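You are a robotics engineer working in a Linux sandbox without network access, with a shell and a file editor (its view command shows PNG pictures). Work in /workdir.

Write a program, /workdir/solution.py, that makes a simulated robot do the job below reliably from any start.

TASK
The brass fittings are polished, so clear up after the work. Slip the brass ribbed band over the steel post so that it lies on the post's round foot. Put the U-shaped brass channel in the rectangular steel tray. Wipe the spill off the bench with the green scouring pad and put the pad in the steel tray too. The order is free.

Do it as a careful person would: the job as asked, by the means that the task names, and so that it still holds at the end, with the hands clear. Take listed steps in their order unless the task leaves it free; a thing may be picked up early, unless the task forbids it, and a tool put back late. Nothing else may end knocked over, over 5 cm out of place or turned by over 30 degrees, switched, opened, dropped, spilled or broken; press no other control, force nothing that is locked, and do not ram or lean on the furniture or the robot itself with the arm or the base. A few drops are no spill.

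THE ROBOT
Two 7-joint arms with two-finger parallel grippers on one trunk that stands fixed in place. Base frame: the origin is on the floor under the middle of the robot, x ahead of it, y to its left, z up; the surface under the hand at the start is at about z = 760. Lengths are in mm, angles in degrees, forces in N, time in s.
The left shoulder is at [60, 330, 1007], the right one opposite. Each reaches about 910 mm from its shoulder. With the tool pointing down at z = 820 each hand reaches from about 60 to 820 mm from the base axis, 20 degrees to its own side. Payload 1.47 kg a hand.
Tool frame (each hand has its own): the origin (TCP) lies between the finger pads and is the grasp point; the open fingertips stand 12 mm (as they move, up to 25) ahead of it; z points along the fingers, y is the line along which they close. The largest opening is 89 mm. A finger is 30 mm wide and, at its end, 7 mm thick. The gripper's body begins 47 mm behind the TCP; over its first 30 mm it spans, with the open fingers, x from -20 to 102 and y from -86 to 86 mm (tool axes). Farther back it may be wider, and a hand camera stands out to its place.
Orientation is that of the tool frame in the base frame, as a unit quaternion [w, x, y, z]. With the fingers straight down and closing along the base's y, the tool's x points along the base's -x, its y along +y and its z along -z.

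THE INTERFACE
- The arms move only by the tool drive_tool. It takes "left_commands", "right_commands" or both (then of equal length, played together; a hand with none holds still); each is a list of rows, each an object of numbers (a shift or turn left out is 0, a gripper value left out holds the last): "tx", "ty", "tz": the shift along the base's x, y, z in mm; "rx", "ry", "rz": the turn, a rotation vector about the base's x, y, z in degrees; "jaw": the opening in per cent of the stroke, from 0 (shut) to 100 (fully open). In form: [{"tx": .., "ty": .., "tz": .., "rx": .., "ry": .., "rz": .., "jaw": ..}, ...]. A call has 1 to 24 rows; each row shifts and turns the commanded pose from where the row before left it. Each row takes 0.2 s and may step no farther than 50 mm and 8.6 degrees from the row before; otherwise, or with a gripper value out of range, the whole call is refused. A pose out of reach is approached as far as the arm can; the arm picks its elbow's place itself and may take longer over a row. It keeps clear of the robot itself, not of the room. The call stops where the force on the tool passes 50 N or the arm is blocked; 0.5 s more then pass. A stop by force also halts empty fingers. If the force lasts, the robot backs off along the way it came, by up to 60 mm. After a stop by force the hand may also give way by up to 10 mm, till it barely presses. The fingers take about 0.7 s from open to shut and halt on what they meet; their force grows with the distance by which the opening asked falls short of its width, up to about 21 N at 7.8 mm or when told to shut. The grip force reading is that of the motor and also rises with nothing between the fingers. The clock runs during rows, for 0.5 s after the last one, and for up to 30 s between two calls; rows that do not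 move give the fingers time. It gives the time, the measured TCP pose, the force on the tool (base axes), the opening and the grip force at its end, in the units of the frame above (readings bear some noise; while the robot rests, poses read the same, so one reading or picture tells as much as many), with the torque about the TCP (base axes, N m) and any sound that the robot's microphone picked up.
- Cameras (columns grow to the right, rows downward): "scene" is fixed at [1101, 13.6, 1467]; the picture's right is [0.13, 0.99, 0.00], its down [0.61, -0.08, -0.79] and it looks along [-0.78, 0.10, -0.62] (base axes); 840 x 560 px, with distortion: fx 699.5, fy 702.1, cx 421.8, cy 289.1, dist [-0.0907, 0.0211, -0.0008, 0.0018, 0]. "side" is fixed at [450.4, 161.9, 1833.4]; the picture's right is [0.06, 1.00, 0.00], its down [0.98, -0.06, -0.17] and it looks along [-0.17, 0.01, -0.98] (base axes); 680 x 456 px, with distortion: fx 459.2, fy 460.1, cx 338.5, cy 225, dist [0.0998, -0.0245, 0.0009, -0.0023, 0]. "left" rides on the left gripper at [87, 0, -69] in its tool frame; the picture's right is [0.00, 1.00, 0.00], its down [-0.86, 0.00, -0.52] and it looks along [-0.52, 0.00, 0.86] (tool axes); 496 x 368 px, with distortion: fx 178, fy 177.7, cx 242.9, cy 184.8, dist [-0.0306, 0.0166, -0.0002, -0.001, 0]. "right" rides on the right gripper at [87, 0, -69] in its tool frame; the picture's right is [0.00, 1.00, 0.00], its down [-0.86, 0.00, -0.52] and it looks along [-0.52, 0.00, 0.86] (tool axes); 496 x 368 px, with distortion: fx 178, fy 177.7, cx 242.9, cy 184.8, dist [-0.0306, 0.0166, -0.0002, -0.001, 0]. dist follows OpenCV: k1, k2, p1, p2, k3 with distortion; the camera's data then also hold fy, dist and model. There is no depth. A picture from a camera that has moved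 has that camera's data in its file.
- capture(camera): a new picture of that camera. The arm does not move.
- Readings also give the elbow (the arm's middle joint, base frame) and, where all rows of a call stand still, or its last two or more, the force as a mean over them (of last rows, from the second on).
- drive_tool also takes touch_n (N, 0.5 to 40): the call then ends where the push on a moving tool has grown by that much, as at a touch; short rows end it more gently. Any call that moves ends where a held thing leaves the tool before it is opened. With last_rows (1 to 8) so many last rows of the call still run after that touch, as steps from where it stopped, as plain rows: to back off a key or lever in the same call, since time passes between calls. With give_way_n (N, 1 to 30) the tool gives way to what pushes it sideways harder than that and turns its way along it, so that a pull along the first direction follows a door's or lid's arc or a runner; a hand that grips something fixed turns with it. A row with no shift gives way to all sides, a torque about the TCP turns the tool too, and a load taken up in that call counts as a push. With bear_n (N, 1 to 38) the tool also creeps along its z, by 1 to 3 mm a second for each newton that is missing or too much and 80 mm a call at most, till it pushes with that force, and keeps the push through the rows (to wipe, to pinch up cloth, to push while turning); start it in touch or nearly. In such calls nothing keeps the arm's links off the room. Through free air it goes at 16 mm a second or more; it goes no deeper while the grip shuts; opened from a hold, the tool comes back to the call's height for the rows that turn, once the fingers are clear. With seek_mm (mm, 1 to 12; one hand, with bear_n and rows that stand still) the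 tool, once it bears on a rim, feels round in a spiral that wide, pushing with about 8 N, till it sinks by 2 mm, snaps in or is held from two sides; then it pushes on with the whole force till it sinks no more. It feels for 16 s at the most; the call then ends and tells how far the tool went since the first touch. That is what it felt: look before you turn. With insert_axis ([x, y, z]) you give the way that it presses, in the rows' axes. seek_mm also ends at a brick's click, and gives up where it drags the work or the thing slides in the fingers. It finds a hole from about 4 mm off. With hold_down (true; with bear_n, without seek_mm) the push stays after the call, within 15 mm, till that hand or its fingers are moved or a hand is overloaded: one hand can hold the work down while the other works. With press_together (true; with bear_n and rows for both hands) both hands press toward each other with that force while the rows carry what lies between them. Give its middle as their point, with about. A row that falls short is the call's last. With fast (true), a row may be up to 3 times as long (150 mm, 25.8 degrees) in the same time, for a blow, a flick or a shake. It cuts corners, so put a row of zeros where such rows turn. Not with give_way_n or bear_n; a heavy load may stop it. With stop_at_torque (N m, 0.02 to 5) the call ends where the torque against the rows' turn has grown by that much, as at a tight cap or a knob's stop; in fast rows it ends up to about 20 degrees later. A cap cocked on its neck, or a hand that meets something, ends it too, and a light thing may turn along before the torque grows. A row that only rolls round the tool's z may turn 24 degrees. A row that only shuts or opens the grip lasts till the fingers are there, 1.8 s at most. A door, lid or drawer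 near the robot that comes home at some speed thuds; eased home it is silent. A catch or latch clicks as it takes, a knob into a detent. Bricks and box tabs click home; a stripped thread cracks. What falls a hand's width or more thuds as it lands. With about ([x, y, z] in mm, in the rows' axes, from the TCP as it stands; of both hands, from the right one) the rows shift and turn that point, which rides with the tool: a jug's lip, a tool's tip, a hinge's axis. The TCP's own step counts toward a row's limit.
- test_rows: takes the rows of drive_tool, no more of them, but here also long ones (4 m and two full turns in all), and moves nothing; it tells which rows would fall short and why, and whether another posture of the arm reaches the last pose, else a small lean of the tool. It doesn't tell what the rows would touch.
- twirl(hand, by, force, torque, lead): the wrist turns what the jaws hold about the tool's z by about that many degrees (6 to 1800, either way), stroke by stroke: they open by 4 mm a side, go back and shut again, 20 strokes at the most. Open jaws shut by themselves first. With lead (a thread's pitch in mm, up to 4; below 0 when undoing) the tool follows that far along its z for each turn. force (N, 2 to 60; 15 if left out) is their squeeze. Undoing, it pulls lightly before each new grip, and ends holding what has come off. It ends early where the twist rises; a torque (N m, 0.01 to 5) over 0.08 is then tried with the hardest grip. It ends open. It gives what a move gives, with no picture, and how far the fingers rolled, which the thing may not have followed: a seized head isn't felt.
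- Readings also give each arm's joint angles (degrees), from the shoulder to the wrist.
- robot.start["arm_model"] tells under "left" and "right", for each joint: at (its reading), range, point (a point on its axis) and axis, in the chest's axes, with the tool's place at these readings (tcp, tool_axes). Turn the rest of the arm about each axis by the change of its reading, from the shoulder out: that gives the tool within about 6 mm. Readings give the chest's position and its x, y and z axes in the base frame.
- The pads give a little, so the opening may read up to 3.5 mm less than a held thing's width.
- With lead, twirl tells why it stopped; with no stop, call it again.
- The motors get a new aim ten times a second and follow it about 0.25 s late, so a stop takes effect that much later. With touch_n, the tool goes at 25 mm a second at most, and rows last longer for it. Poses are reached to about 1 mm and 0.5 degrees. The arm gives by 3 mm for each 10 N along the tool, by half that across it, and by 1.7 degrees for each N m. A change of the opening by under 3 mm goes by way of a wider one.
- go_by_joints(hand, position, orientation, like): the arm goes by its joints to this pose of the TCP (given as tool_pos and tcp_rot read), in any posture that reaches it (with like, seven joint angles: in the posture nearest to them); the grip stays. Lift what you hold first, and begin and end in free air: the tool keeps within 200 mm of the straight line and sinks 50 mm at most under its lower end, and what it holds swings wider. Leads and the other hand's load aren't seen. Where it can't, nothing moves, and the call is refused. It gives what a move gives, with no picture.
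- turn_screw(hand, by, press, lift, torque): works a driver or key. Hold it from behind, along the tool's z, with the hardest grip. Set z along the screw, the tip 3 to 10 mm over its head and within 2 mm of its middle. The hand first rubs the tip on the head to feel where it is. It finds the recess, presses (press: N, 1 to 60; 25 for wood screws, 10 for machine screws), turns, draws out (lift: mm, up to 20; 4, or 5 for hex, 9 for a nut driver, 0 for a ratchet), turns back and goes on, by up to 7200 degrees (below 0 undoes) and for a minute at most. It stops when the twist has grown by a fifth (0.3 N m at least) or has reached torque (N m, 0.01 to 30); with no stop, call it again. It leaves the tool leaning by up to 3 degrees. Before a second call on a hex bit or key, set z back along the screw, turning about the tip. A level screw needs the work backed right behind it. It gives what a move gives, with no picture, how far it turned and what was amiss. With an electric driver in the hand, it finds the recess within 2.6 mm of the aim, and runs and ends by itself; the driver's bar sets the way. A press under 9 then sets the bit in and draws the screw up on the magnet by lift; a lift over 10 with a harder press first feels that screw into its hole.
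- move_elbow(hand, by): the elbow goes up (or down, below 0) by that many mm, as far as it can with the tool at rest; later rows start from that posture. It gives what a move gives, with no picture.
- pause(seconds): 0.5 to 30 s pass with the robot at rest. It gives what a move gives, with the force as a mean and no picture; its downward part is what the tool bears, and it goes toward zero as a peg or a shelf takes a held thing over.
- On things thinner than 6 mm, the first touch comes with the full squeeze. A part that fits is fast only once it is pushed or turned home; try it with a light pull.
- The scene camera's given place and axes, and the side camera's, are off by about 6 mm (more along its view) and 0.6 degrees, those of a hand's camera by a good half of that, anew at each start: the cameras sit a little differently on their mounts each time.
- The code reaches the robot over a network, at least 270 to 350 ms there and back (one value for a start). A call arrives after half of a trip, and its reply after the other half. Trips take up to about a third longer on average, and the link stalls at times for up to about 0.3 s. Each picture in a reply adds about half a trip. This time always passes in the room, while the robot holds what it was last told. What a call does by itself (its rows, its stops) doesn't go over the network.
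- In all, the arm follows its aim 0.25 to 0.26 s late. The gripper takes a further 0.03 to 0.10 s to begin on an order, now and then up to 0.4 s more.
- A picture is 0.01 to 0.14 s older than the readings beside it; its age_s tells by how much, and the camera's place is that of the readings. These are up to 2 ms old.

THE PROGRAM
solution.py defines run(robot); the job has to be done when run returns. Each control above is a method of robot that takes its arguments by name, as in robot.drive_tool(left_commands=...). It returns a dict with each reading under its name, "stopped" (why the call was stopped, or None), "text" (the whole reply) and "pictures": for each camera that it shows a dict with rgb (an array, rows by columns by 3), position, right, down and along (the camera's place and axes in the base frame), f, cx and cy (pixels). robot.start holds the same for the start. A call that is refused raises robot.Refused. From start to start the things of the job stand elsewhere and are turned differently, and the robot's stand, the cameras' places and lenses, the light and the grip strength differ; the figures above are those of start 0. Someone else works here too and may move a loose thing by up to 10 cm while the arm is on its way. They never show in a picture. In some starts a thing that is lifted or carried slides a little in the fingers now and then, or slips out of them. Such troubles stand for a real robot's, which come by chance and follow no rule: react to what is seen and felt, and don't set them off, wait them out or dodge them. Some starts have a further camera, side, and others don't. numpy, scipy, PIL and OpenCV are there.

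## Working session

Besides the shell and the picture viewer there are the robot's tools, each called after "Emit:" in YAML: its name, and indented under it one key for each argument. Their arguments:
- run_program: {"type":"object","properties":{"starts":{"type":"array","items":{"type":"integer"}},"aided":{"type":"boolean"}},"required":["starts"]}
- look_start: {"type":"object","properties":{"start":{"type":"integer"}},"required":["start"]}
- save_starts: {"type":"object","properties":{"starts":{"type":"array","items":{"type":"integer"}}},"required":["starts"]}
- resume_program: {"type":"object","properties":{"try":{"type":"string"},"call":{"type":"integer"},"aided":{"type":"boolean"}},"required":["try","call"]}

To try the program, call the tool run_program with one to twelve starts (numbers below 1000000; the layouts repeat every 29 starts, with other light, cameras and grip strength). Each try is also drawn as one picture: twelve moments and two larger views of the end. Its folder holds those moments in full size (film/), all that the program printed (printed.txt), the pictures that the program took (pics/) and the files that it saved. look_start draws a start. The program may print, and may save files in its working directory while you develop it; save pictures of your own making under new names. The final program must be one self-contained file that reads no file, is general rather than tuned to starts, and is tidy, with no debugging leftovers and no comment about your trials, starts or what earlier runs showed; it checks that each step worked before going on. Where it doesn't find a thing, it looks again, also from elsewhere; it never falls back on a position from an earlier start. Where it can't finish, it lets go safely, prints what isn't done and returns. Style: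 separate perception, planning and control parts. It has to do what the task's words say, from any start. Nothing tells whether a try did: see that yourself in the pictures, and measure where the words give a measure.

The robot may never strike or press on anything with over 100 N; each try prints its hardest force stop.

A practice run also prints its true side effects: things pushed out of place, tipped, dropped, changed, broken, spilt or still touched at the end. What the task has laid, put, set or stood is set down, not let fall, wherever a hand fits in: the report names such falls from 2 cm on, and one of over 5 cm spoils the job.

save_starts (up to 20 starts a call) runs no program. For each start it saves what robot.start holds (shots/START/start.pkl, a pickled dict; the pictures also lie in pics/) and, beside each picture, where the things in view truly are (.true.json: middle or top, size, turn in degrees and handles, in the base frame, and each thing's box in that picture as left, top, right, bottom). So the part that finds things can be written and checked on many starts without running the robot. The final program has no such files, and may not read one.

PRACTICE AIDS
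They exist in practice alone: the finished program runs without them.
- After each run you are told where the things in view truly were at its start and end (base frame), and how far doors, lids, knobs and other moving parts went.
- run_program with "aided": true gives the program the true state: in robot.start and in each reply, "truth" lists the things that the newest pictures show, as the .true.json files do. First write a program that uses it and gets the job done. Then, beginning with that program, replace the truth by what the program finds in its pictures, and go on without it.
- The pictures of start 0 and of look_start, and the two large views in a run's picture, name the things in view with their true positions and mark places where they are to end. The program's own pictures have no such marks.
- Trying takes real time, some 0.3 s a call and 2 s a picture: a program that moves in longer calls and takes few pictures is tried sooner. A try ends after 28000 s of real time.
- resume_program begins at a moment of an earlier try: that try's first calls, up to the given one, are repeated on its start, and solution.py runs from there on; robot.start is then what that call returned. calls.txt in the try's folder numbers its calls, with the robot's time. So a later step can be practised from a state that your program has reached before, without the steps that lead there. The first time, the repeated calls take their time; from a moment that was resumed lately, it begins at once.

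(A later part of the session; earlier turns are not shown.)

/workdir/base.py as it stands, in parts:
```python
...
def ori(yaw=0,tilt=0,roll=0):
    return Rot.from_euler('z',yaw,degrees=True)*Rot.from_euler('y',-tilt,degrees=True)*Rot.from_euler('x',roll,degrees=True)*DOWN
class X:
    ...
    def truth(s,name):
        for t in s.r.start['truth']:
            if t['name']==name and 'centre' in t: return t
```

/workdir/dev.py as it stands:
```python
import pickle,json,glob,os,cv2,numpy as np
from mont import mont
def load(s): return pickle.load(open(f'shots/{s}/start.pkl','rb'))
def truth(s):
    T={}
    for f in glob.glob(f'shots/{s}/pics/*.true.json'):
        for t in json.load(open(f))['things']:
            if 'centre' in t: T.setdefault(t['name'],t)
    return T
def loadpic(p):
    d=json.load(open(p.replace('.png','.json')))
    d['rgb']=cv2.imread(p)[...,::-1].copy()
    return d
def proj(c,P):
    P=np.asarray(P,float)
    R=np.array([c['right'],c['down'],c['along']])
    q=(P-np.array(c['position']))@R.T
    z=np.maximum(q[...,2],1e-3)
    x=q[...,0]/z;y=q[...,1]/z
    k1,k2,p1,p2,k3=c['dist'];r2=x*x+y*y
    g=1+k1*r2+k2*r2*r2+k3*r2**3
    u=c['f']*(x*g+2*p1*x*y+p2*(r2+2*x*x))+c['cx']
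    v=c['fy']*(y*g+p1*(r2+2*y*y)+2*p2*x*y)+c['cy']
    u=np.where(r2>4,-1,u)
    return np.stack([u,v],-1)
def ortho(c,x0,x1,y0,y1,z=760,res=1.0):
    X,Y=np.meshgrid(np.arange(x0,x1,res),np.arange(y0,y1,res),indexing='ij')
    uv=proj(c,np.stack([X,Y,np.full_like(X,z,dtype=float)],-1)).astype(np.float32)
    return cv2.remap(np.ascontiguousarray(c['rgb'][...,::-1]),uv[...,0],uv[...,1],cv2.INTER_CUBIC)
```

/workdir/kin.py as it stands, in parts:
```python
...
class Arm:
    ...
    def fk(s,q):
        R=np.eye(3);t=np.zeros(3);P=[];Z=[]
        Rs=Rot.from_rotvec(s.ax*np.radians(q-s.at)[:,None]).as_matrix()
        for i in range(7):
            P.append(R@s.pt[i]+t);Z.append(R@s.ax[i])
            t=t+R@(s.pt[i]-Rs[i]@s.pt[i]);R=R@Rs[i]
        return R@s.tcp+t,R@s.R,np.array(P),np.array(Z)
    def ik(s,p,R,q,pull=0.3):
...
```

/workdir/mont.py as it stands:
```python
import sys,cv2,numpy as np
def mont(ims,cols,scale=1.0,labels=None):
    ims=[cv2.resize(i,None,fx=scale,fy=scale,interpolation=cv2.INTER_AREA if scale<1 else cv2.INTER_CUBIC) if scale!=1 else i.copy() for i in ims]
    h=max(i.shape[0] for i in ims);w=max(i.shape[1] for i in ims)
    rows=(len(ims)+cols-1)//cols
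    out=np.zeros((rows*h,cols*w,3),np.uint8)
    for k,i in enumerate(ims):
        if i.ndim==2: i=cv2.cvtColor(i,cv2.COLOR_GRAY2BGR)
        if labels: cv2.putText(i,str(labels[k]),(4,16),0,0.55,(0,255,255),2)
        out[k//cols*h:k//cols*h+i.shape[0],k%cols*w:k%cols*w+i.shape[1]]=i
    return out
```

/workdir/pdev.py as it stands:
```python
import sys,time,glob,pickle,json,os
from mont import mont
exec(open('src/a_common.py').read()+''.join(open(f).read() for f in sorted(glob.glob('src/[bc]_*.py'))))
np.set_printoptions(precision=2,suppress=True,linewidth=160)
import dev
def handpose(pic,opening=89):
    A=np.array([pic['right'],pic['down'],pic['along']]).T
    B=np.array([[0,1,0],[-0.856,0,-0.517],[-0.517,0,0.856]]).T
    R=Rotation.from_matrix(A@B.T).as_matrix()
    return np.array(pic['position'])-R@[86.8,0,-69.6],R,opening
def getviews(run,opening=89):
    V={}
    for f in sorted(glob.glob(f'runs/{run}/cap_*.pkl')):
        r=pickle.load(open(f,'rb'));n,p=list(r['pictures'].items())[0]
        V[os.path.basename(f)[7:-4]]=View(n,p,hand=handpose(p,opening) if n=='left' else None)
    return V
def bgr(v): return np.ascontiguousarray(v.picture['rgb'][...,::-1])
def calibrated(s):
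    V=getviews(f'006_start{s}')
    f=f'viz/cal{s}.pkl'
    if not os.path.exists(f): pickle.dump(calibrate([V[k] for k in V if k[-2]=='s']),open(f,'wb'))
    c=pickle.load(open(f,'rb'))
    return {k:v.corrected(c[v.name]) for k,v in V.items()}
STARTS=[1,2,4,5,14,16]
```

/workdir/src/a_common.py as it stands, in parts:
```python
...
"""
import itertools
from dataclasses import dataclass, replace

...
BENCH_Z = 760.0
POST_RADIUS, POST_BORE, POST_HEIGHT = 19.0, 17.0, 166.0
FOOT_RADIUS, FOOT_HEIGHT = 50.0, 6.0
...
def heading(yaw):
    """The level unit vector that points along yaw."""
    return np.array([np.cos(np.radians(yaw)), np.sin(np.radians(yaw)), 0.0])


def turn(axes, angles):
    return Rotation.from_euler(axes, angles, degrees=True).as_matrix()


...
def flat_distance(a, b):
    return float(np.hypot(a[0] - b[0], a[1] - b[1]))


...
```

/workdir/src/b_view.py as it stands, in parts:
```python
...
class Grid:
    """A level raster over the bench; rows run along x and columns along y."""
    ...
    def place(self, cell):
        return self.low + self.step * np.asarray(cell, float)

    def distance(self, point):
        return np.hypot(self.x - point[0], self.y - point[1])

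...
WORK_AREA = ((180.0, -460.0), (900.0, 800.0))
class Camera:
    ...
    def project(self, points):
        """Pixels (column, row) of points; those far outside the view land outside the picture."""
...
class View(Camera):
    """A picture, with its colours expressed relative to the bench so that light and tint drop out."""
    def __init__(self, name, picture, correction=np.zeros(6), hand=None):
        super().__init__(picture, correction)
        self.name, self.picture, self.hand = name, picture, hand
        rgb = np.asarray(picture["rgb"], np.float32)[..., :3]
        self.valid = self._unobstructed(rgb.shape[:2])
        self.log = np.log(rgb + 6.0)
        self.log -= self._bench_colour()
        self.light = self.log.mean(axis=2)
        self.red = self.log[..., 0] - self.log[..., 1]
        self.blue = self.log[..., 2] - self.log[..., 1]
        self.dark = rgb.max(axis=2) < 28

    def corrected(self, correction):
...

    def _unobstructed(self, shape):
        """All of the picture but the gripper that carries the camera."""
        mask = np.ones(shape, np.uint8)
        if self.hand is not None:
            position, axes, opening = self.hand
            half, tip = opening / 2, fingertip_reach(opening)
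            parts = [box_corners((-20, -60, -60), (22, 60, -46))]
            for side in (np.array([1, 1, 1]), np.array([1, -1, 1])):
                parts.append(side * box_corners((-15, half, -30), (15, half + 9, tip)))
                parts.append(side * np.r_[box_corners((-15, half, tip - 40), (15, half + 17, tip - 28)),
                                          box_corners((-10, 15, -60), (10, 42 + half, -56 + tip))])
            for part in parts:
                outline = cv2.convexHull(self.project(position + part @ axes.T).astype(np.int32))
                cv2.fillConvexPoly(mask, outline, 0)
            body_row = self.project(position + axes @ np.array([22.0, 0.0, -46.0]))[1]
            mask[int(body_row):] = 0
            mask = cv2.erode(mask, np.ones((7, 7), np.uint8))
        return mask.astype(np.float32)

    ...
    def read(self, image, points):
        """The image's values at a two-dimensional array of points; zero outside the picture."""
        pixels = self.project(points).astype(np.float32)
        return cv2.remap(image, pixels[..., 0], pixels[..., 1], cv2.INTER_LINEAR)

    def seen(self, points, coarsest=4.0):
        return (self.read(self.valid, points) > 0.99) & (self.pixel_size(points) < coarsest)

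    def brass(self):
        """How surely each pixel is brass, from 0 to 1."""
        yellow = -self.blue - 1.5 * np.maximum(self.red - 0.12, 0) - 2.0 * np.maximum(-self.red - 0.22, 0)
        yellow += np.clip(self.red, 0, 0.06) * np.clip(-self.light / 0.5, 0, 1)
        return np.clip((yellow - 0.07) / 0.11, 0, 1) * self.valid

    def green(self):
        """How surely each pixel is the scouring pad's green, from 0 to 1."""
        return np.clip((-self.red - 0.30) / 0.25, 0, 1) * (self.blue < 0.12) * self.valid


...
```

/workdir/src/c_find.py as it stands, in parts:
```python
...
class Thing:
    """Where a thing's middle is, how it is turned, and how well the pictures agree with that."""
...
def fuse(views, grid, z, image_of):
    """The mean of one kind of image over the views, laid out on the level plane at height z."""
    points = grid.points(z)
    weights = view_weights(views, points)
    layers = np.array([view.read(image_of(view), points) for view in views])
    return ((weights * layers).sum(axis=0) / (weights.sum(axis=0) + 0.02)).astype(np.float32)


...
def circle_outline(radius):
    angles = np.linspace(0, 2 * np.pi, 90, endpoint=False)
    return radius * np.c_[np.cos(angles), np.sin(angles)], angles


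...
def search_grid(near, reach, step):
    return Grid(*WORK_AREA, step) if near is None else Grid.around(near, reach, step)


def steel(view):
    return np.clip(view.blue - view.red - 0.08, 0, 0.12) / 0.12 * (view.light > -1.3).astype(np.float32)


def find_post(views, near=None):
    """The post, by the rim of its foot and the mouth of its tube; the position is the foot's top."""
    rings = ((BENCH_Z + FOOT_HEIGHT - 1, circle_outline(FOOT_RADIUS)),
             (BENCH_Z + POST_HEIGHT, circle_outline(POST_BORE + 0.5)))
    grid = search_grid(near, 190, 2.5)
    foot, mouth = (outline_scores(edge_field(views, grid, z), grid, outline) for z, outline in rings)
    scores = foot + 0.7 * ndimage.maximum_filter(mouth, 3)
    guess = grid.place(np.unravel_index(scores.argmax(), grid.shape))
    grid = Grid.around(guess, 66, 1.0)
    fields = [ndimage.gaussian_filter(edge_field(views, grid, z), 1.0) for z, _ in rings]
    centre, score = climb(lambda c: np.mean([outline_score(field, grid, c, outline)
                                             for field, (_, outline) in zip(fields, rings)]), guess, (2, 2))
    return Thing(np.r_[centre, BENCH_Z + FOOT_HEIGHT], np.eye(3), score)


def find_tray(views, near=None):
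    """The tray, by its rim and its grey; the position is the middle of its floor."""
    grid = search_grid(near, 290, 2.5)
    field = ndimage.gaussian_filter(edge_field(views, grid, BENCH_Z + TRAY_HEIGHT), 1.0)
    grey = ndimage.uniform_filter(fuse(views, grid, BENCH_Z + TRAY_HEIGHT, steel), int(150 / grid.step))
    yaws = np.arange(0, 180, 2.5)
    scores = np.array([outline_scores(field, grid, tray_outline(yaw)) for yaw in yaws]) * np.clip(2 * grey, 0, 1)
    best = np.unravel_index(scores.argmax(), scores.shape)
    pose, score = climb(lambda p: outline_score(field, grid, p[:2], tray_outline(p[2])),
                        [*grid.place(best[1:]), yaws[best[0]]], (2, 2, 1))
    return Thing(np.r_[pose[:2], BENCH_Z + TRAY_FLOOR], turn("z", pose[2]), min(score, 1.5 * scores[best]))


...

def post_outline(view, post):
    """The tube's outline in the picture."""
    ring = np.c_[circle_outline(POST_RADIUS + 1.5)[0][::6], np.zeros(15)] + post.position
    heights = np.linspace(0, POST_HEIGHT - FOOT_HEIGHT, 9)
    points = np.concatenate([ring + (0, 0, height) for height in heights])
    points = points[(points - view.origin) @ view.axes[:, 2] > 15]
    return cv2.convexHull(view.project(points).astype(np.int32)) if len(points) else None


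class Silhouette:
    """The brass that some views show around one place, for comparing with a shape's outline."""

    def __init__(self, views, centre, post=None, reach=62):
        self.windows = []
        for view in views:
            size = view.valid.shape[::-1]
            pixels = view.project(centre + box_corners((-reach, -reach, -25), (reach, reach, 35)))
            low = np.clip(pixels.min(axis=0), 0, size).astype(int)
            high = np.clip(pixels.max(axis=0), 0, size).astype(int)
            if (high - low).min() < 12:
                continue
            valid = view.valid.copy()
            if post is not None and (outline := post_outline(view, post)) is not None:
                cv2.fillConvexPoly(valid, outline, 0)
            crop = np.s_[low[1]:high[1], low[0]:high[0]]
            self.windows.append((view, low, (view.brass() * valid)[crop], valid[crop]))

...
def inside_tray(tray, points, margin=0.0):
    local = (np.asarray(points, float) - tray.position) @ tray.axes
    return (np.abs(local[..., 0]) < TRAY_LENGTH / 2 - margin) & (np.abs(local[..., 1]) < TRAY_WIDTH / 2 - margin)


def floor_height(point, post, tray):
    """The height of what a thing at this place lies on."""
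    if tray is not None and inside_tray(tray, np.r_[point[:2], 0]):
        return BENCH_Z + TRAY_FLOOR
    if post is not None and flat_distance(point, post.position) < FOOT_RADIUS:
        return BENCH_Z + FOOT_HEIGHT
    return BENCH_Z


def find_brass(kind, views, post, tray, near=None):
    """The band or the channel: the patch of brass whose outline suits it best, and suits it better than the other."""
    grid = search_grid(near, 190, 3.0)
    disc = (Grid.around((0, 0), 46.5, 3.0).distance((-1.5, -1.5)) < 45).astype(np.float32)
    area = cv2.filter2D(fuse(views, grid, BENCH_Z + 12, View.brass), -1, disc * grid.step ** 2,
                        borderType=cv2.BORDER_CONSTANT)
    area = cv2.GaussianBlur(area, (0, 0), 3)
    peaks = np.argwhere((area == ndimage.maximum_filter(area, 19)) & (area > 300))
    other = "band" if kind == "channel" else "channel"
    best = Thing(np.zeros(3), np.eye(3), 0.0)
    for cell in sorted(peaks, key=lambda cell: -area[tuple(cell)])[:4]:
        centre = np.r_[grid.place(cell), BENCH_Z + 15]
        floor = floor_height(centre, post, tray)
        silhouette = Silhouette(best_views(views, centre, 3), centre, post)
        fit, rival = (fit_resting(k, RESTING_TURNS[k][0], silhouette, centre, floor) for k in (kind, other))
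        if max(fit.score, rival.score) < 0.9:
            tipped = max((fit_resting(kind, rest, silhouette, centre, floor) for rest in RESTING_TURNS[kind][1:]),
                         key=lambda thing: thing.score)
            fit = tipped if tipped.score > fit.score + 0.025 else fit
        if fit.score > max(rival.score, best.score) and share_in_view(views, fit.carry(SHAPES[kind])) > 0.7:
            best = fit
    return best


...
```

View /workdir/viz/a.png

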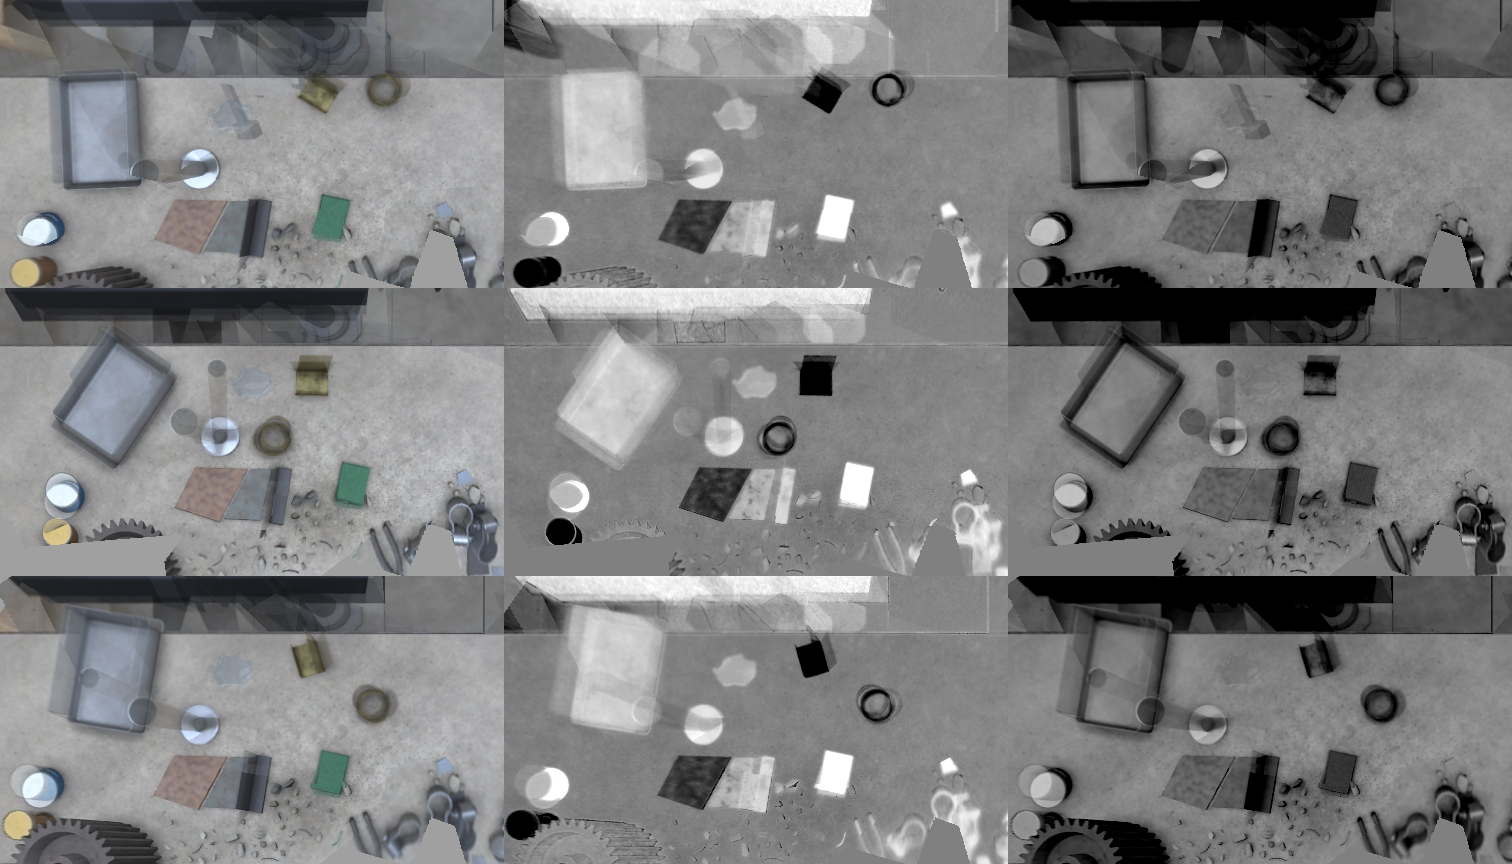

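```bash
cd /workdir; python3 - <<'E'
s=open('src/a_common.py').read()
s=s.replace("import itertools\n","import copy\nimport itertools\n")
open('src/a_common.py','w').write(s)
s=open('src/b_view.py').read()
s=s.replace("""        self.dark = rgb.max(axis=2) < 28
""","")
s=s.replace("""    def _unobstructed(self""","""    def without(self, points):
        \"\"\"The same view, blind where the convex body with these corners stands.\"\"\"
        view = copy.copy(self)
        view.valid = self.valid.copy()
        ahead = points[(points - self.origin) @ self.axes[:, 2] > 15]
        if len(ahead):
            cv2.fillConvexPoly(view.valid, cv2.convexHull(self.project(ahead).astype(np.int32)), 0)
        return view

    def _unobstructed(self""")
s=s.replace("""    def green(self):""","""    def steel(self):
        \"\"\"How surely each pixel is the tray's grey, from 0 to 1.\"\"\"
        return np.clip(self.blue - self.red - 0.08, 0, 0.12) / 0.12 * (self.light > -1.3) * self.valid

    def green(self):""")
open('src/b_view.py','w').write(s)
s=open('src/c_find.py').read()
a=s.index("def steel(view)");b=s.index("def find_post")
s=s[:a]+s[b:]
s=s.replace("TRAY_HEIGHT, steel)","TRAY_HEIGHT, View.steel)")
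a=s.index("def post_outline");b=s.index("class Silhouette")
s=s[:a]+'''def past_post(views, post):
    """The views without the post's tube, which hides things and mirrors their colours."""
    ring = np.c_[circle_outline(POST_RADIUS + 1.5)[0][::6], np.zeros(15)] + post.position
    tube = np.concatenate([ring + (0, 0, height) for height in np.linspace(0, POST_HEIGHT - FOOT_HEIGHT, 9)])
    return [view.without(tube) for view in views]


'''+s[b:]
s=s.replace("def __init__(self, views, centre, post=None, reach=62):","def __init__(self, views, centre, reach=62):")
s=s.replace("""            valid = view.valid.copy()
            if post is not None and (outline := post_outline(view, post)) is not None:
                cv2.fillConvexPoly(valid, outline, 0)
""","")
s=s.replace("(view.brass() * valid)[crop], valid[crop]","view.brass()[crop], view.valid[crop]")
s=s.replace("    grid = search_grid(near, 190, 3.0)\n    disc","    views, grid = past_post(views, post), search_grid(near, 190, 3.0)\n    disc")
s=s.replace("centre, 3), centre, post)","centre, 3), centre)")
s=s.replace("    if tray is not None and inside_tray","    if inside_tray").replace("    if post is not None and flat_distance","    if flat_distance")
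s+='''

def find_bench_edge(views):
    """The x at which the bench begins; nearer than that the views show the darker floor."""
    grid = Grid((WORK_AREA[0][0], -100), (600, 600), 3.0)
    bright = np.median(fuse(views, grid, BENCH_Z, lambda view: view.light + 1), axis=1) > 0.72
    return float(grid.x[np.argmax(ndimage.binary_opening(bright, iterations=5)), 0])


def bare_bench(views, grid):
    """The cells that at least one view shows in the bench's own colour."""
    points = grid.points(BENCH_Z)
    bare = np.zeros(grid.shape, bool)
    for view in views:
        red, blue, light = (cv2.GaussianBlur(view.read(image, points), (0, 0), 2 / grid.step)
                            for image in (view.red, view.blue, view.light))
        bare |= view.seen(points) & (np.hypot(red, blue) < 0.045) & (light > -0.5)
    return bare


def wet_cells(views, grid):
    """The cells with the tint of a film of liquid: a little greyer than the bench, or glinting."""
    tint, light = (cv2.GaussianBlur(fuse(views, grid, BENCH_Z, image_of), (0, 0), 1.2 / grid.step)
                   for image_of in (lambda view: view.blue - view.red, lambda view: view.light))
    return (tint > 0.06) & ((tint < 0.24) | (light > 0.15)) & (light > -0.45)


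def find_spill(views, grid, excluded):
    """The cells of the largest wet patch that has bare bench all round it, or None."""
    wet = ndimage.binary_opening(wet_cells(views, grid) & ~excluded, iterations=2)
    labels, count = ndimage.label(wet)
    bare = bare_bench(views, grid)
    for label in np.argsort(-np.bincount(labels.ravel())[1:])[:8] + 1 if count else ():
        patch = ndimage.binary_fill_holes(labels == label)
        outside = ndimage.distance_transform_edt(~patch) * grid.step
        surround = (outside > 8) & (outside < 20) & ~excluded
        if patch.sum() * grid.step ** 2 > 800 and surround.any() and bare[surround].mean() > 0.8:
            return patch
    return None
'''
open('src/c_find.py','w').write(s)
E
cat > t3.py <<'E'
from pdev import *
ims=[]
for s in STARTS:
    V=calibrated(s);S=[V[k] for k in V if k[-2]=='s' and k[0]=='l'];T=dev.truth(s)
    post=find_post(S);S=past_post(S,post)
    g=Grid(*WORK_AREA,2.5)
    e=find_bench_edge(S)
    tr=Thing(np.array(T['steel tray']['centre']),turn('z',T['steel tray']['yaw']),1)
    ex=(g.x<e+5)|inside_tray(tr,g.points(780),-15)|(g.distance(post.position)<60)
    t=time.time();sp=find_spill(S,g,ex);t=time.time()-t
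    bare=bare_bench(S,g)
    print(s,e-post.position[0],sp.sum()*6.25,g.place(np.argwhere(sp).mean(0))-post.position[:2],t)
    im=np.dstack([~bare*200,wet_cells(S,g)*120+sp*130,ex*100]).astype(np.uint8)
    ims.append(im)
cv2.imwrite('viz/a.png',mont(ims,3,1))
E
python3 t3.py
```

```text
1 -224.38253021240234 5906.25 [-131.9   78.5] 0.7418508529663086
2 -226.35939025878906 5881.25 [-132.86   79.45] 0.8111691474914551
4 -226.4787425994873 5893.75 [-132.39   79.01] 0.8084566593170166
5 -223.69360733032227 5831.25 [-132.45   79.68] 0.8478190898895264
14 -226.02930450439453 6356.25 [-132.89   79.14] 0.7697196006774902
16 -226.46612548828125 5781.25 [-132.66   79.15] 0.7388112545013428
```

View /workdir/viz/a.png

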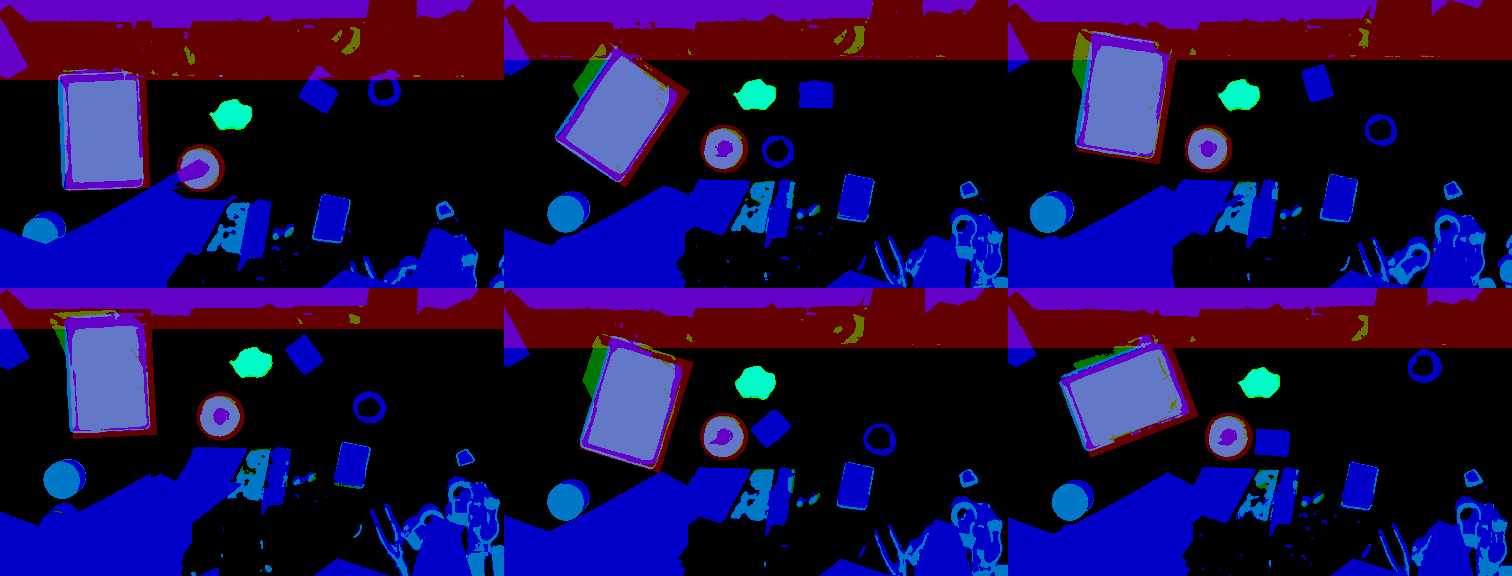

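```bash
cd /workdir; ls runs/003_start0 runs/004_start0 | grep cap_.*left; python3 - <<'E'
from pdev import *
ims=[]
for run in ('003_start0','004_start0'):
  V=getviews(run,80)
  for k,v in V.items():
    if k.startswith('left') and v.hand[1][2,2]>-0.9:
        ims.append((k,v))
print([k for k,_ in ims])
ims=ims[-9:]
cv2.imwrite('viz/a.png',mont([np.hstack([bgr(v),cv2.cvtColor((v.brass()*255).astype(np.uint8),8)]) for k,v in ims],2,0.75,[k for k,_ in ims]))
E
```

```text
cap_00_left_chan.pkl
cap_01_left_changrip.pkl
cap_03_left_chanup.pkl
cap_05_left_tray.pkl
cap_06_left_band.pkl
cap_07_left_band.pkl
cap_09_left_bandup.pkl
cap_11_left_over.pkl
cap_13_left_on.pkl
cap_15_left_down.pkl
cap_17_left_open.pkl
cap_18_left_done.pkl
cap_01_left_42.pkl
cap_03_left_45.pkl
['left_band', 'left_bandup', 'left_over', 'left_on', 'left_down', 'left_open', 'left_done', 'left_42', 'left_45']
```

View /workdir/viz/a.png

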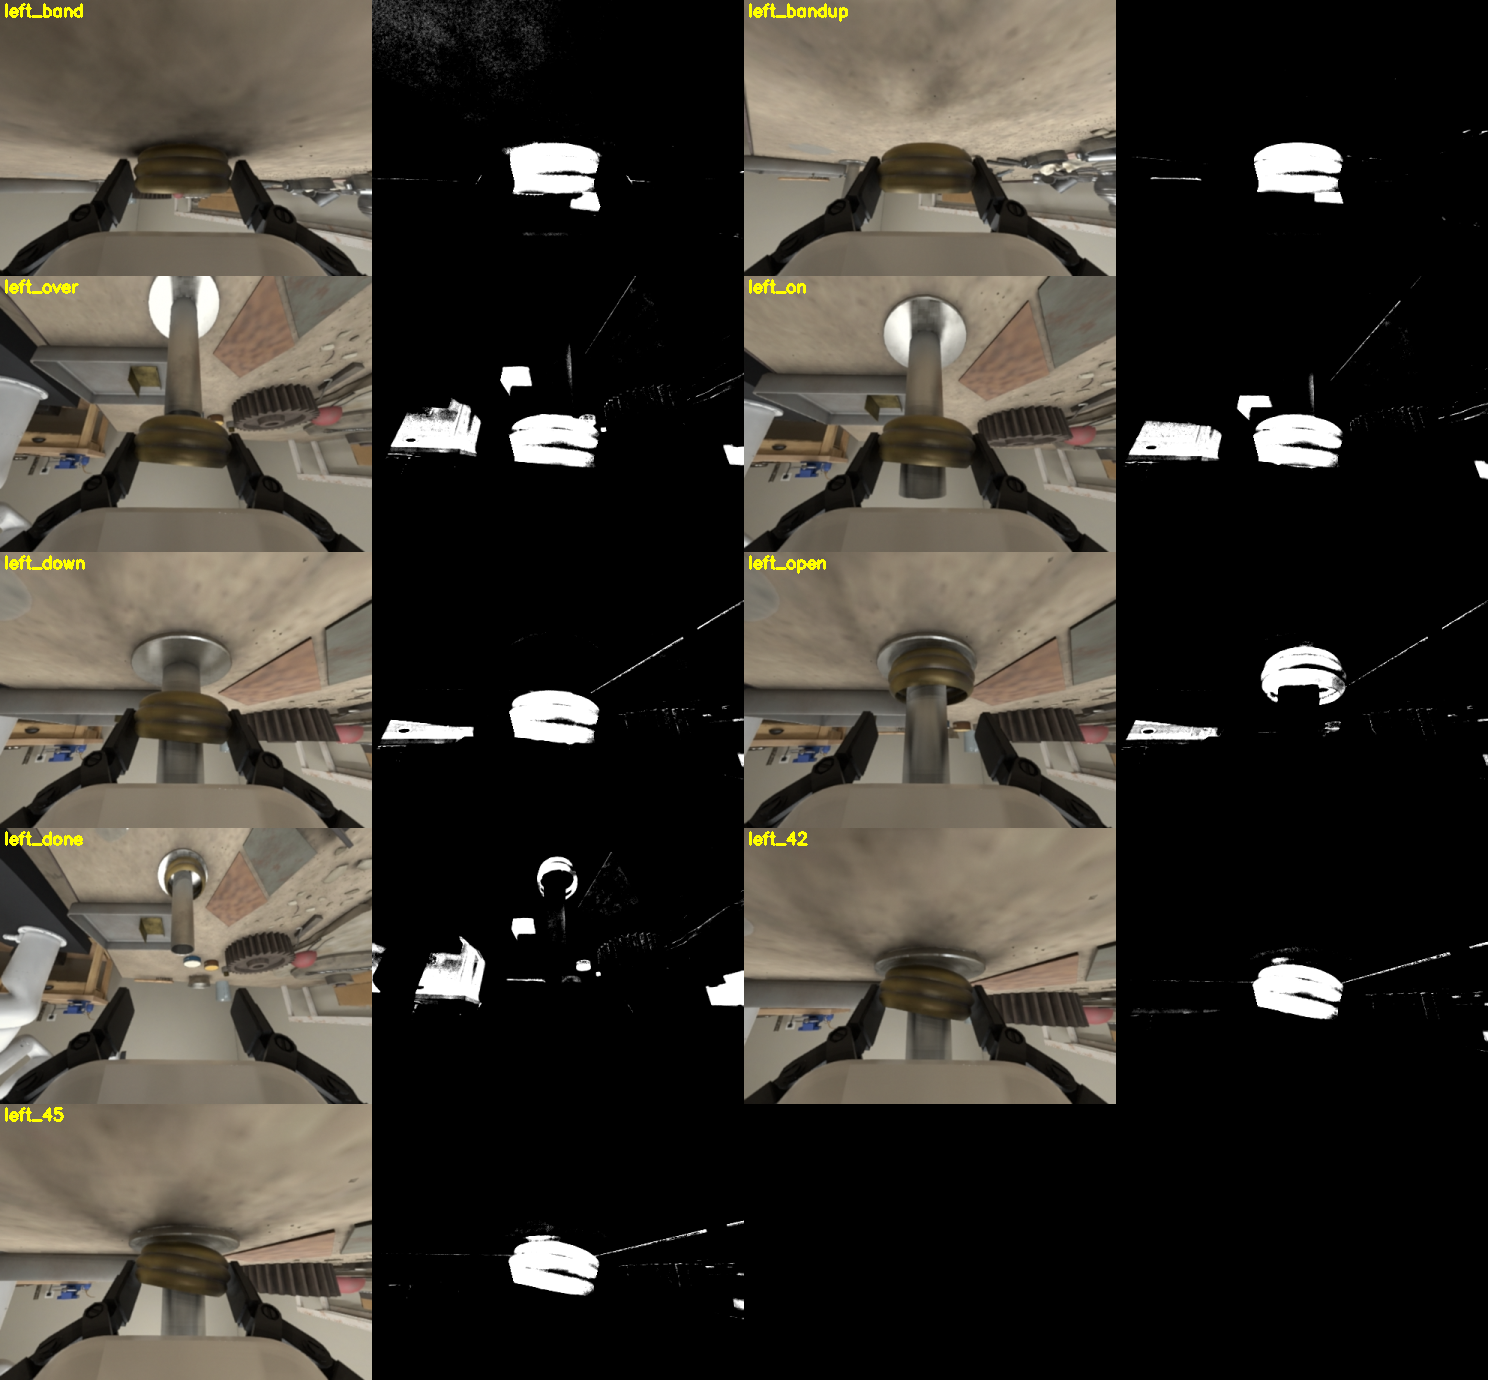

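```bash
cd /workdir; cat > t4.py <<'E'
from pdev import *
from kin import Arm
from base import ori
st=dev.load(0);A=Arm(st,'left')
q,_=A.ik(np.array([500,330,800.]),ori(-180).as_matrix(),(0,0,0,80,0,80,0));t,R,P,Z=A.fk(q)
print(q,(P-t)@R,Z@R,A.lim,sep='\n')
for z in (790,860,1000):
    for r in range(600,800,5):
        p=np.array([60,330,z])+r*heading(-50);q,e=A.ik(p,ori(-150).as_matrix(),(-50,30,0,100,0,70,80))
        if e>2e-3 or q[3]<A.lim[3][0]:print(z,r,q);break
for s in range(20):
    T=dev.truth(s);t=T.get('steel tray');st=dev.load(s)
    sh=np.array(st['arm_model']['left']['point'][1])+st['chest position']
    if t: print(s,t['centre'][:2],t['yaw'],round(flat_distance(t['centre'],sh)),sh,[(n[6:10],T[n]['centre'][:2],round(flat_distance(T[n]['centre'],sh))) for n in('brass channel','brass ribbed band') if n in T],T['ring post']['centre'][:2])
E
python3 t4.py
```

```text
[ -0.    10.71  -0.   134.76  -0.    34.53   0.02]
[[-440.03   -0.09 -206.9 ]
 [-440.03   -0.09 -206.9 ]
 [-385.55   -0.04 -494.79]
 [-334.04   -0.07 -485.07]
 [ -76.04    0.07 -246.81]
 [ -76.04    0.07 -246.81]
 [  -0.01    0.   -149.8 ]]
[[-0.    0.    1.  ]
 [ 0.   -1.   -0.  ]
 [-0.19  0.    0.98]
 [ 0.   -1.    0.  ]
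 [-0.57 -0.   -0.82]
 [ 0.   -1.   -0.  ]
 [ 0.   -0.   -1.  ]]
[[-175.  175.]
 [-116.  118.]
 [-175.  175.]
 [  -3.  181.]
 [-175.  175.]
 [ -95.  178.]
 [-175.  175.]]
790 725 [49.97 75.    0.11 27.   -0.11 77.95 80.03]
860 720 [49.97 79.17  0.19  7.89 -0.19 92.75 80.03]
1000 680 [49.97 57.66  0.11 23.87 -0.09 98.45 80.03]
0 [397.0, -144.0] 14.0 582 [  59.9  330.1 1006.9] [('chan', [393.0, 247.0], 343), ('ribb', [399.0, 459.0], 363)] [500.0, 40.0]
1 [508.0, -196.0] -178.0 691 [  60.   329.9 1006.9] [('chan', [416.0, 335.0], 356), ('ribb', [406.0, 499.0], 385)] [600.0, 40.0]
2 [469.0, -164.0] 146.0 641 [  59.9  329.9 1007.1] [('chan', [417.0, 319.0], 357), ('ribb', [557.0, 228.0], 507)] [550.0, 90.0]
3 [420.0, -154.0] -24.0 603 [  60.1  330.1 1007.1] [('chan', [515.0, 209.0], 471), ('ribb', [517.0, 572.0], 517)] [500.0, 90.0]
4 [430.0, -163.0] 171.0 616 [  60.1  329.8 1007. ] [('chan', [387.0, 313.0], 327), ('ribb', [503.0, 472.0], 465)] [550.0, 40.0]
5 [406.0, -181.0] 3.0 617 [  60.1  330.  1006.8] [('chan', [346.0, 300.0], 287), ('ribb', [477.0, 463.0], 438)] [500.0, 90.0]
6 [450.0, -174.0] 19.0 637 [  60.   330.1 1007.1] [('chan', [401.0, 258.0], 349), ('ribb', [551.0, 527.0], 529)] [550.0, 40.0]
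7 [477.0, -188.0] -9.0 665 [  59.8  330.1 1007.1] [('chan', [403.0, 326.0], 343), ('ribb', [537.0, 311.0], 478)] [550.0, 90.0]
8 [467.0, -114.0] -133.0 602 [  60.1  329.9 1006.9] [('chan', [548.0, 260.0], 493), ('ribb', [449.0, 514.0], 430)] [550.0, 140.0]
9 [459.0, -185.0] -94.0 651 [  60.1  330.1 1007. ] [('chan', [363.0, 402.0], 311), ('ribb', [460.0, 545.0], 454)] [550.0, 90.0]
10 [513.0, -164.0] 120.0 670 [  59.8  330.1 1007. ] [('chan', [567.0, 282.0], 509), ('ribb', [459.0, 405.0], 406)] [600.0, 90.0]
11 [425.0, -147.0] 55.0 601 [  59.9  330.  1007.1] [('chan', [539.0, 213.0], 493), ('ribb', [554.0, 586.0], 556)] [550.0, 90.0]
12 [492.0, -93.0] 44.0 605 [  60.1  330.  1007.1] [('chan', [427.0, 483.0], 398), ('ribb', [608.0, 405.0], 553)] [600.0, 140.0]
13 [398.0, -182.0] 143.0 613 [  60.   329.9 1007.1] [('chan', [456.0, 281.0], 399), ('ribb', [481.0, 548.0], 474)] [500.0, 90.0]
14 [472.0, -130.0] 163.0 617 [  60.1  330.  1007. ] [('chan', [530.0, 208.0], 485), ('ribb', [556.0, 479.0], 518)] [550.0, 90.0]
15 [413.0, -159.0] 100.0 603 [  60.   330.2 1006.9] [('chan', [407.0, 489.0], 382), ('ribb', [305.0, 287.0], 249)] [500.0, 90.0]
16 [453.0, -157.0] -69.0 626 [  59.9  329.9 1007.1] [('chan', [565.0, 200.0], 522), ('ribb', [377.0, 577.0], 402)] [550.0, 90.0]
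17 [419.0, -120.0] 78.0 576 [  59.7  330.  1007. ] [('chan', [455.0, 387.0], 399), ('ribb', [505.0, 634.0], 539)] [550.0, 90.0]
18 [477.0, -156.0] 66.0 640 [  59.8  329.8 1006.9] [('chan', [550.0, 387.0], 494), ('ribb', [440.0, 405.0], 388)] [550.0, 90.0]
19 [383.0, -210.0] 116.0 629 [  59.8  330.  1006.9] [('chan', [319.0, 293.0], 262), ('ribb', [491.0, 473.0], 454)] [500.0, 40.0]
```

```bash
cd /workdir; cat > t4.py <<'E'
from pdev import *
from kin import Arm
from base import ori
st=dev.load(0);A=Arm(st,'left')
np.set_printoptions(precision=0)
for r,z,tilt in ((250,782,43),(250,990,43),(350,782,43),(350,990,43),(550,782,43),(550,990,43),(600,965,47)):
    print(r,z)
    for psi in (-40,-60,-80,-100,-130,-180,-260):
        p=np.array([60+r,330,z]);q,e=A.ik(p,ori(psi,0).as_matrix(),(0,0,0,120,0,60,180+psi))
        for t in np.linspace(0,tilt,5)[1:]: q,e=A.ik(p,ori(psi,t).as_matrix(),q)
        print('   ',psi,q,'' if e<2e-3 else 'X')
for s in range(20):
    st=dev.load(s);print(s,st['left_tool_pos'],st['left_tcp_rot'],st['right_tool_pos'],st['right_tcp_rot'],st['right_joint angles'][6])
E
python3 t4.py
```

```text
250 782
    -40 [-19. -20.  -0. 180.  96.  36.  31.] 
    -60 [-28. -12.  -0. 172.  72.  46.  28.] 
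    -80 [-29.  -4.  -0. 163.  54.  53.  25.] 
    -100 [-26.   3.  -0. 154.  40.  59.  21.] 
    -130 [-18.  10.  -0. 144.  23.  66.  15.] 
    -180 [ -0.  15.  -0. 135.   0.  72.   0.] 
    -260 [ 26.   3.   0. 154. -40.  59. -21.] 
250 990
    -40 [-36. -72.  -1. 172.  43.  74.  94.] 
    -60 [-39. -53.  -1. 162.  42.  82.  71.] 
    -80 [-36. -38.  -0. 152.  37.  89.  55.] 
    -100 [-31. -26.  -0. 143.  31.  94.  43.] 
    -130 [-20. -14.  -0. 131.  20. 101.  27.] 
    -180 [ -0.  -6.  -0. 122.   0. 107.   0.] 
    -260 [ 31. -26.   0. 143. -31.  94. -43.] 
350 782
    -40 [-11.  -1.  -0. 161. 105.  34.  30.] 
    -60 [-18.   3.  -0. 155.  78.  43.  32.] 
    -80 [-21.   9.  -0. 146.  58.  52.  31.] 
    -100 [-20.  16.  -0. 137.  43.  61.  28.] 
    -130 [-14.  24.  -0. 123.  25.  72.  20.] 
    -180 [ -0.  30.   0. 112.   0.  81.   0.] 
    -260 [ 20.  16.   0. 137. -43.  61. -28.] 
350 990
    -40 [-16. -43.  -1. 161.  50.  48.  93.] 
    -60 [-24. -31.  -0. 150.  48.  65.  73.] 
    -80 [-25. -19.  -0. 139.  42.  78.  59.] 
    -100 [-23.  -8.  -0. 127.  35.  88.  47.] 
    -130 [-16.   4.  -0. 112.  23. 101.  30.] 
    -180 [ -0.  13.   0.  99.   0. 111.   0.] 
    -260 [ 23.  -8.   0. 127. -35.  88. -47.] 
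550 782
    -40 [ -6.  25.   0. 124.  94.  29.  49.] 
    -60 [-11.  29.   0. 118.  71.  43.  50.] 
    -80 [-14.  35.   0. 106.  54.  57.  48.] 
    -100 [-15.  43.   0.  91.  41.  72.  43.] 
    -130 [-11.  58.   0.  64.  25.  94.  32.] 
    -180 [ -0.  85.   0.  13.  -0. 126.   0.] X
    -260 [ 15.  43.  -0.  91. -41.  72. -43.] 
550 990
    -40 [ -8.  -1.  -0. 125.  56.  38.  91.] 
    -60 [-14.   7.   0. 115.  51.  57.  78.] 
    -80 [-16.  16.   0. 100.  45.  75.  67.] 
    -100 [-16.  28.   0.  82.  38.  92.  58.] 
    -130 [-13.  51.   0.  43.  28. 120.  44.] 
    -180 [ -0.  68.   0.  12.  -0. 143.   0.] X
    -260 [ 16.  28.  -0.  82. -38.  92. -58.] 
600 965
    -40 [ -8.  10.   0. 117.  66.  36.  83.] 
    -60 [-14.  17.   0. 106.  57.  57.  74.] 
    -80 [-16.  28.   0.  89.  48.  76.  66.] 
    -100 [-16.  42.   0.  65.  41.  96.  60.] 
    -130 [-17.  68.  27.  21.   9. 125.  54.] X
    -180 [ -0.  70.   0.  15.  -0. 142.   0.] X
    -260 [ 16.  42.  -0.  65. -41.  96. -60.] 
0 [433.1, 414.5, 1106.7] [0.0, 0.0, 1.0, 0.0] [460.7, -44.8, 1116.9] [0.0, 0.0, 1.0, 0.0] -144.1
1 [272.2, 669.8, 1094.7] [0.0, 0.0, 1.0, 0.0] [388.5, -49.5, 1077.5] [0.0, 0.0, 1.0, 0.0] -140.0
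2 [391.3, 246.5, 1049.2] [0.0, 0.0, 1.0, 0.0] [387.1, -58.7, 1063.1] [0.0, 0.0, 1.0, 0.0] -141.0
3 [435.4, 440.8, 1086.7] [0.0, 0.0, 1.0, 0.0] [462.9, -4.0, 1082.4] [0.0, 0.0, 1.0, 0.0] -139.8
4 [469.5, 436.3, 1010.9] [0.0, 0.0, 1.0, 0.0] [454.3, -88.1, 1048.7] [0.0, 0.0, 1.0, 0.0] -148.7
5 [372.2, 275.1, 1096.2] [0.0, 0.0, 1.0, 0.0] [390.1, -33.1, 1095.6] [0.0, 0.0, 1.0, 0.0] -138.4
6 [422.5, 326.7, 1072.5] [0.001, 0.0, 1.0, -0.001] [381.7, -87.5, 1087.8] [0.0, 0.0, 1.0, 0.0] -141.1
7 [473.5, 378.1, 1020.5] [0.0, 0.0, 1.0, 0.0] [382.4, -84.9, 1109.5] [0.0, 0.0, 1.0, 0.0] -141.3
8 [422.5, 481.8, 1046.9] [0.0, 0.0, 1.0, 0.0] [460.1, -50.9, 1110.3] [0.0, 0.0, 1.0, 0.0] -144.8
9 [448.2, 386.8, 1086.8] [0.0, 0.0, 1.0, 0.0] [462.1, -25.4, 1121.0] [0.0, 0.0, 1.0, 0.0] -142.0
10 [386.3, 254.7, 1064.8] [0.0, 0.0, 1.0, 0.0] [459.3, -57.1, 1034.9] [0.0, 0.0, 1.0, 0.0] -145.6
11 [455.8, 436.0, 1086.5] [0.0, 0.0, 1.0, 0.0] [385.6, -70.1, 1077.7] [0.0, 0.0, 1.0, 0.0] -141.6
12 [444.0, 457.0, 1047.6] [0.0, 0.0, 1.0, 0.0] [461.9, 22.8, 1095.1] [0.0, 0.0, 1.0, 0.0] -137.8
13 [407.8, 317.5, 1027.5] [0.0, 0.0, 1.0, 0.0] [490.9, 11.0, 1068.9] [0.0, 0.0, 1.0, 0.0] -139.0
14 [345.3, 308.0, 1120.9] [0.0, 0.0, 1.0, 0.0] [462.2, -18.6, 1012.6] [0.0, 0.0, 1.0, 0.0] -141.5
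15 [469.8, 383.4, 1041.5] [0.0, 0.0, 1.0, 0.0] [391.4, 1.8, 1120.0] [0.0, 0.0, 1.0, 0.0] -135.0
16 [480.9, 356.8, 1013.1] [0.0, 0.0, 1.0, 0.0] [462.5, -17.2, 1087.8] [0.0, 0.0, 1.0, 0.0] -141.2
17 [421.8, 385.3, 1098.6] [0.0, 0.0, 1.0, 0.0] [461.9, -28.5, 1110.4] [0.0, 0.0, 1.0, 0.0] -142.1
18 [405.2, 349.6, 1090.4] [0.0, 0.0, 1.0, 0.0] [457.4, -71.0, 1042.1] [0.0, 0.0, 1.0, 0.0] -147.0
19 [365.4, 284.4, 1092.8] [0.0, 0.0, 1.0, 0.0] [384.4, -75.2, 1068.5] [0.0, 0.0, 1.0, 0.0] -141.0
```

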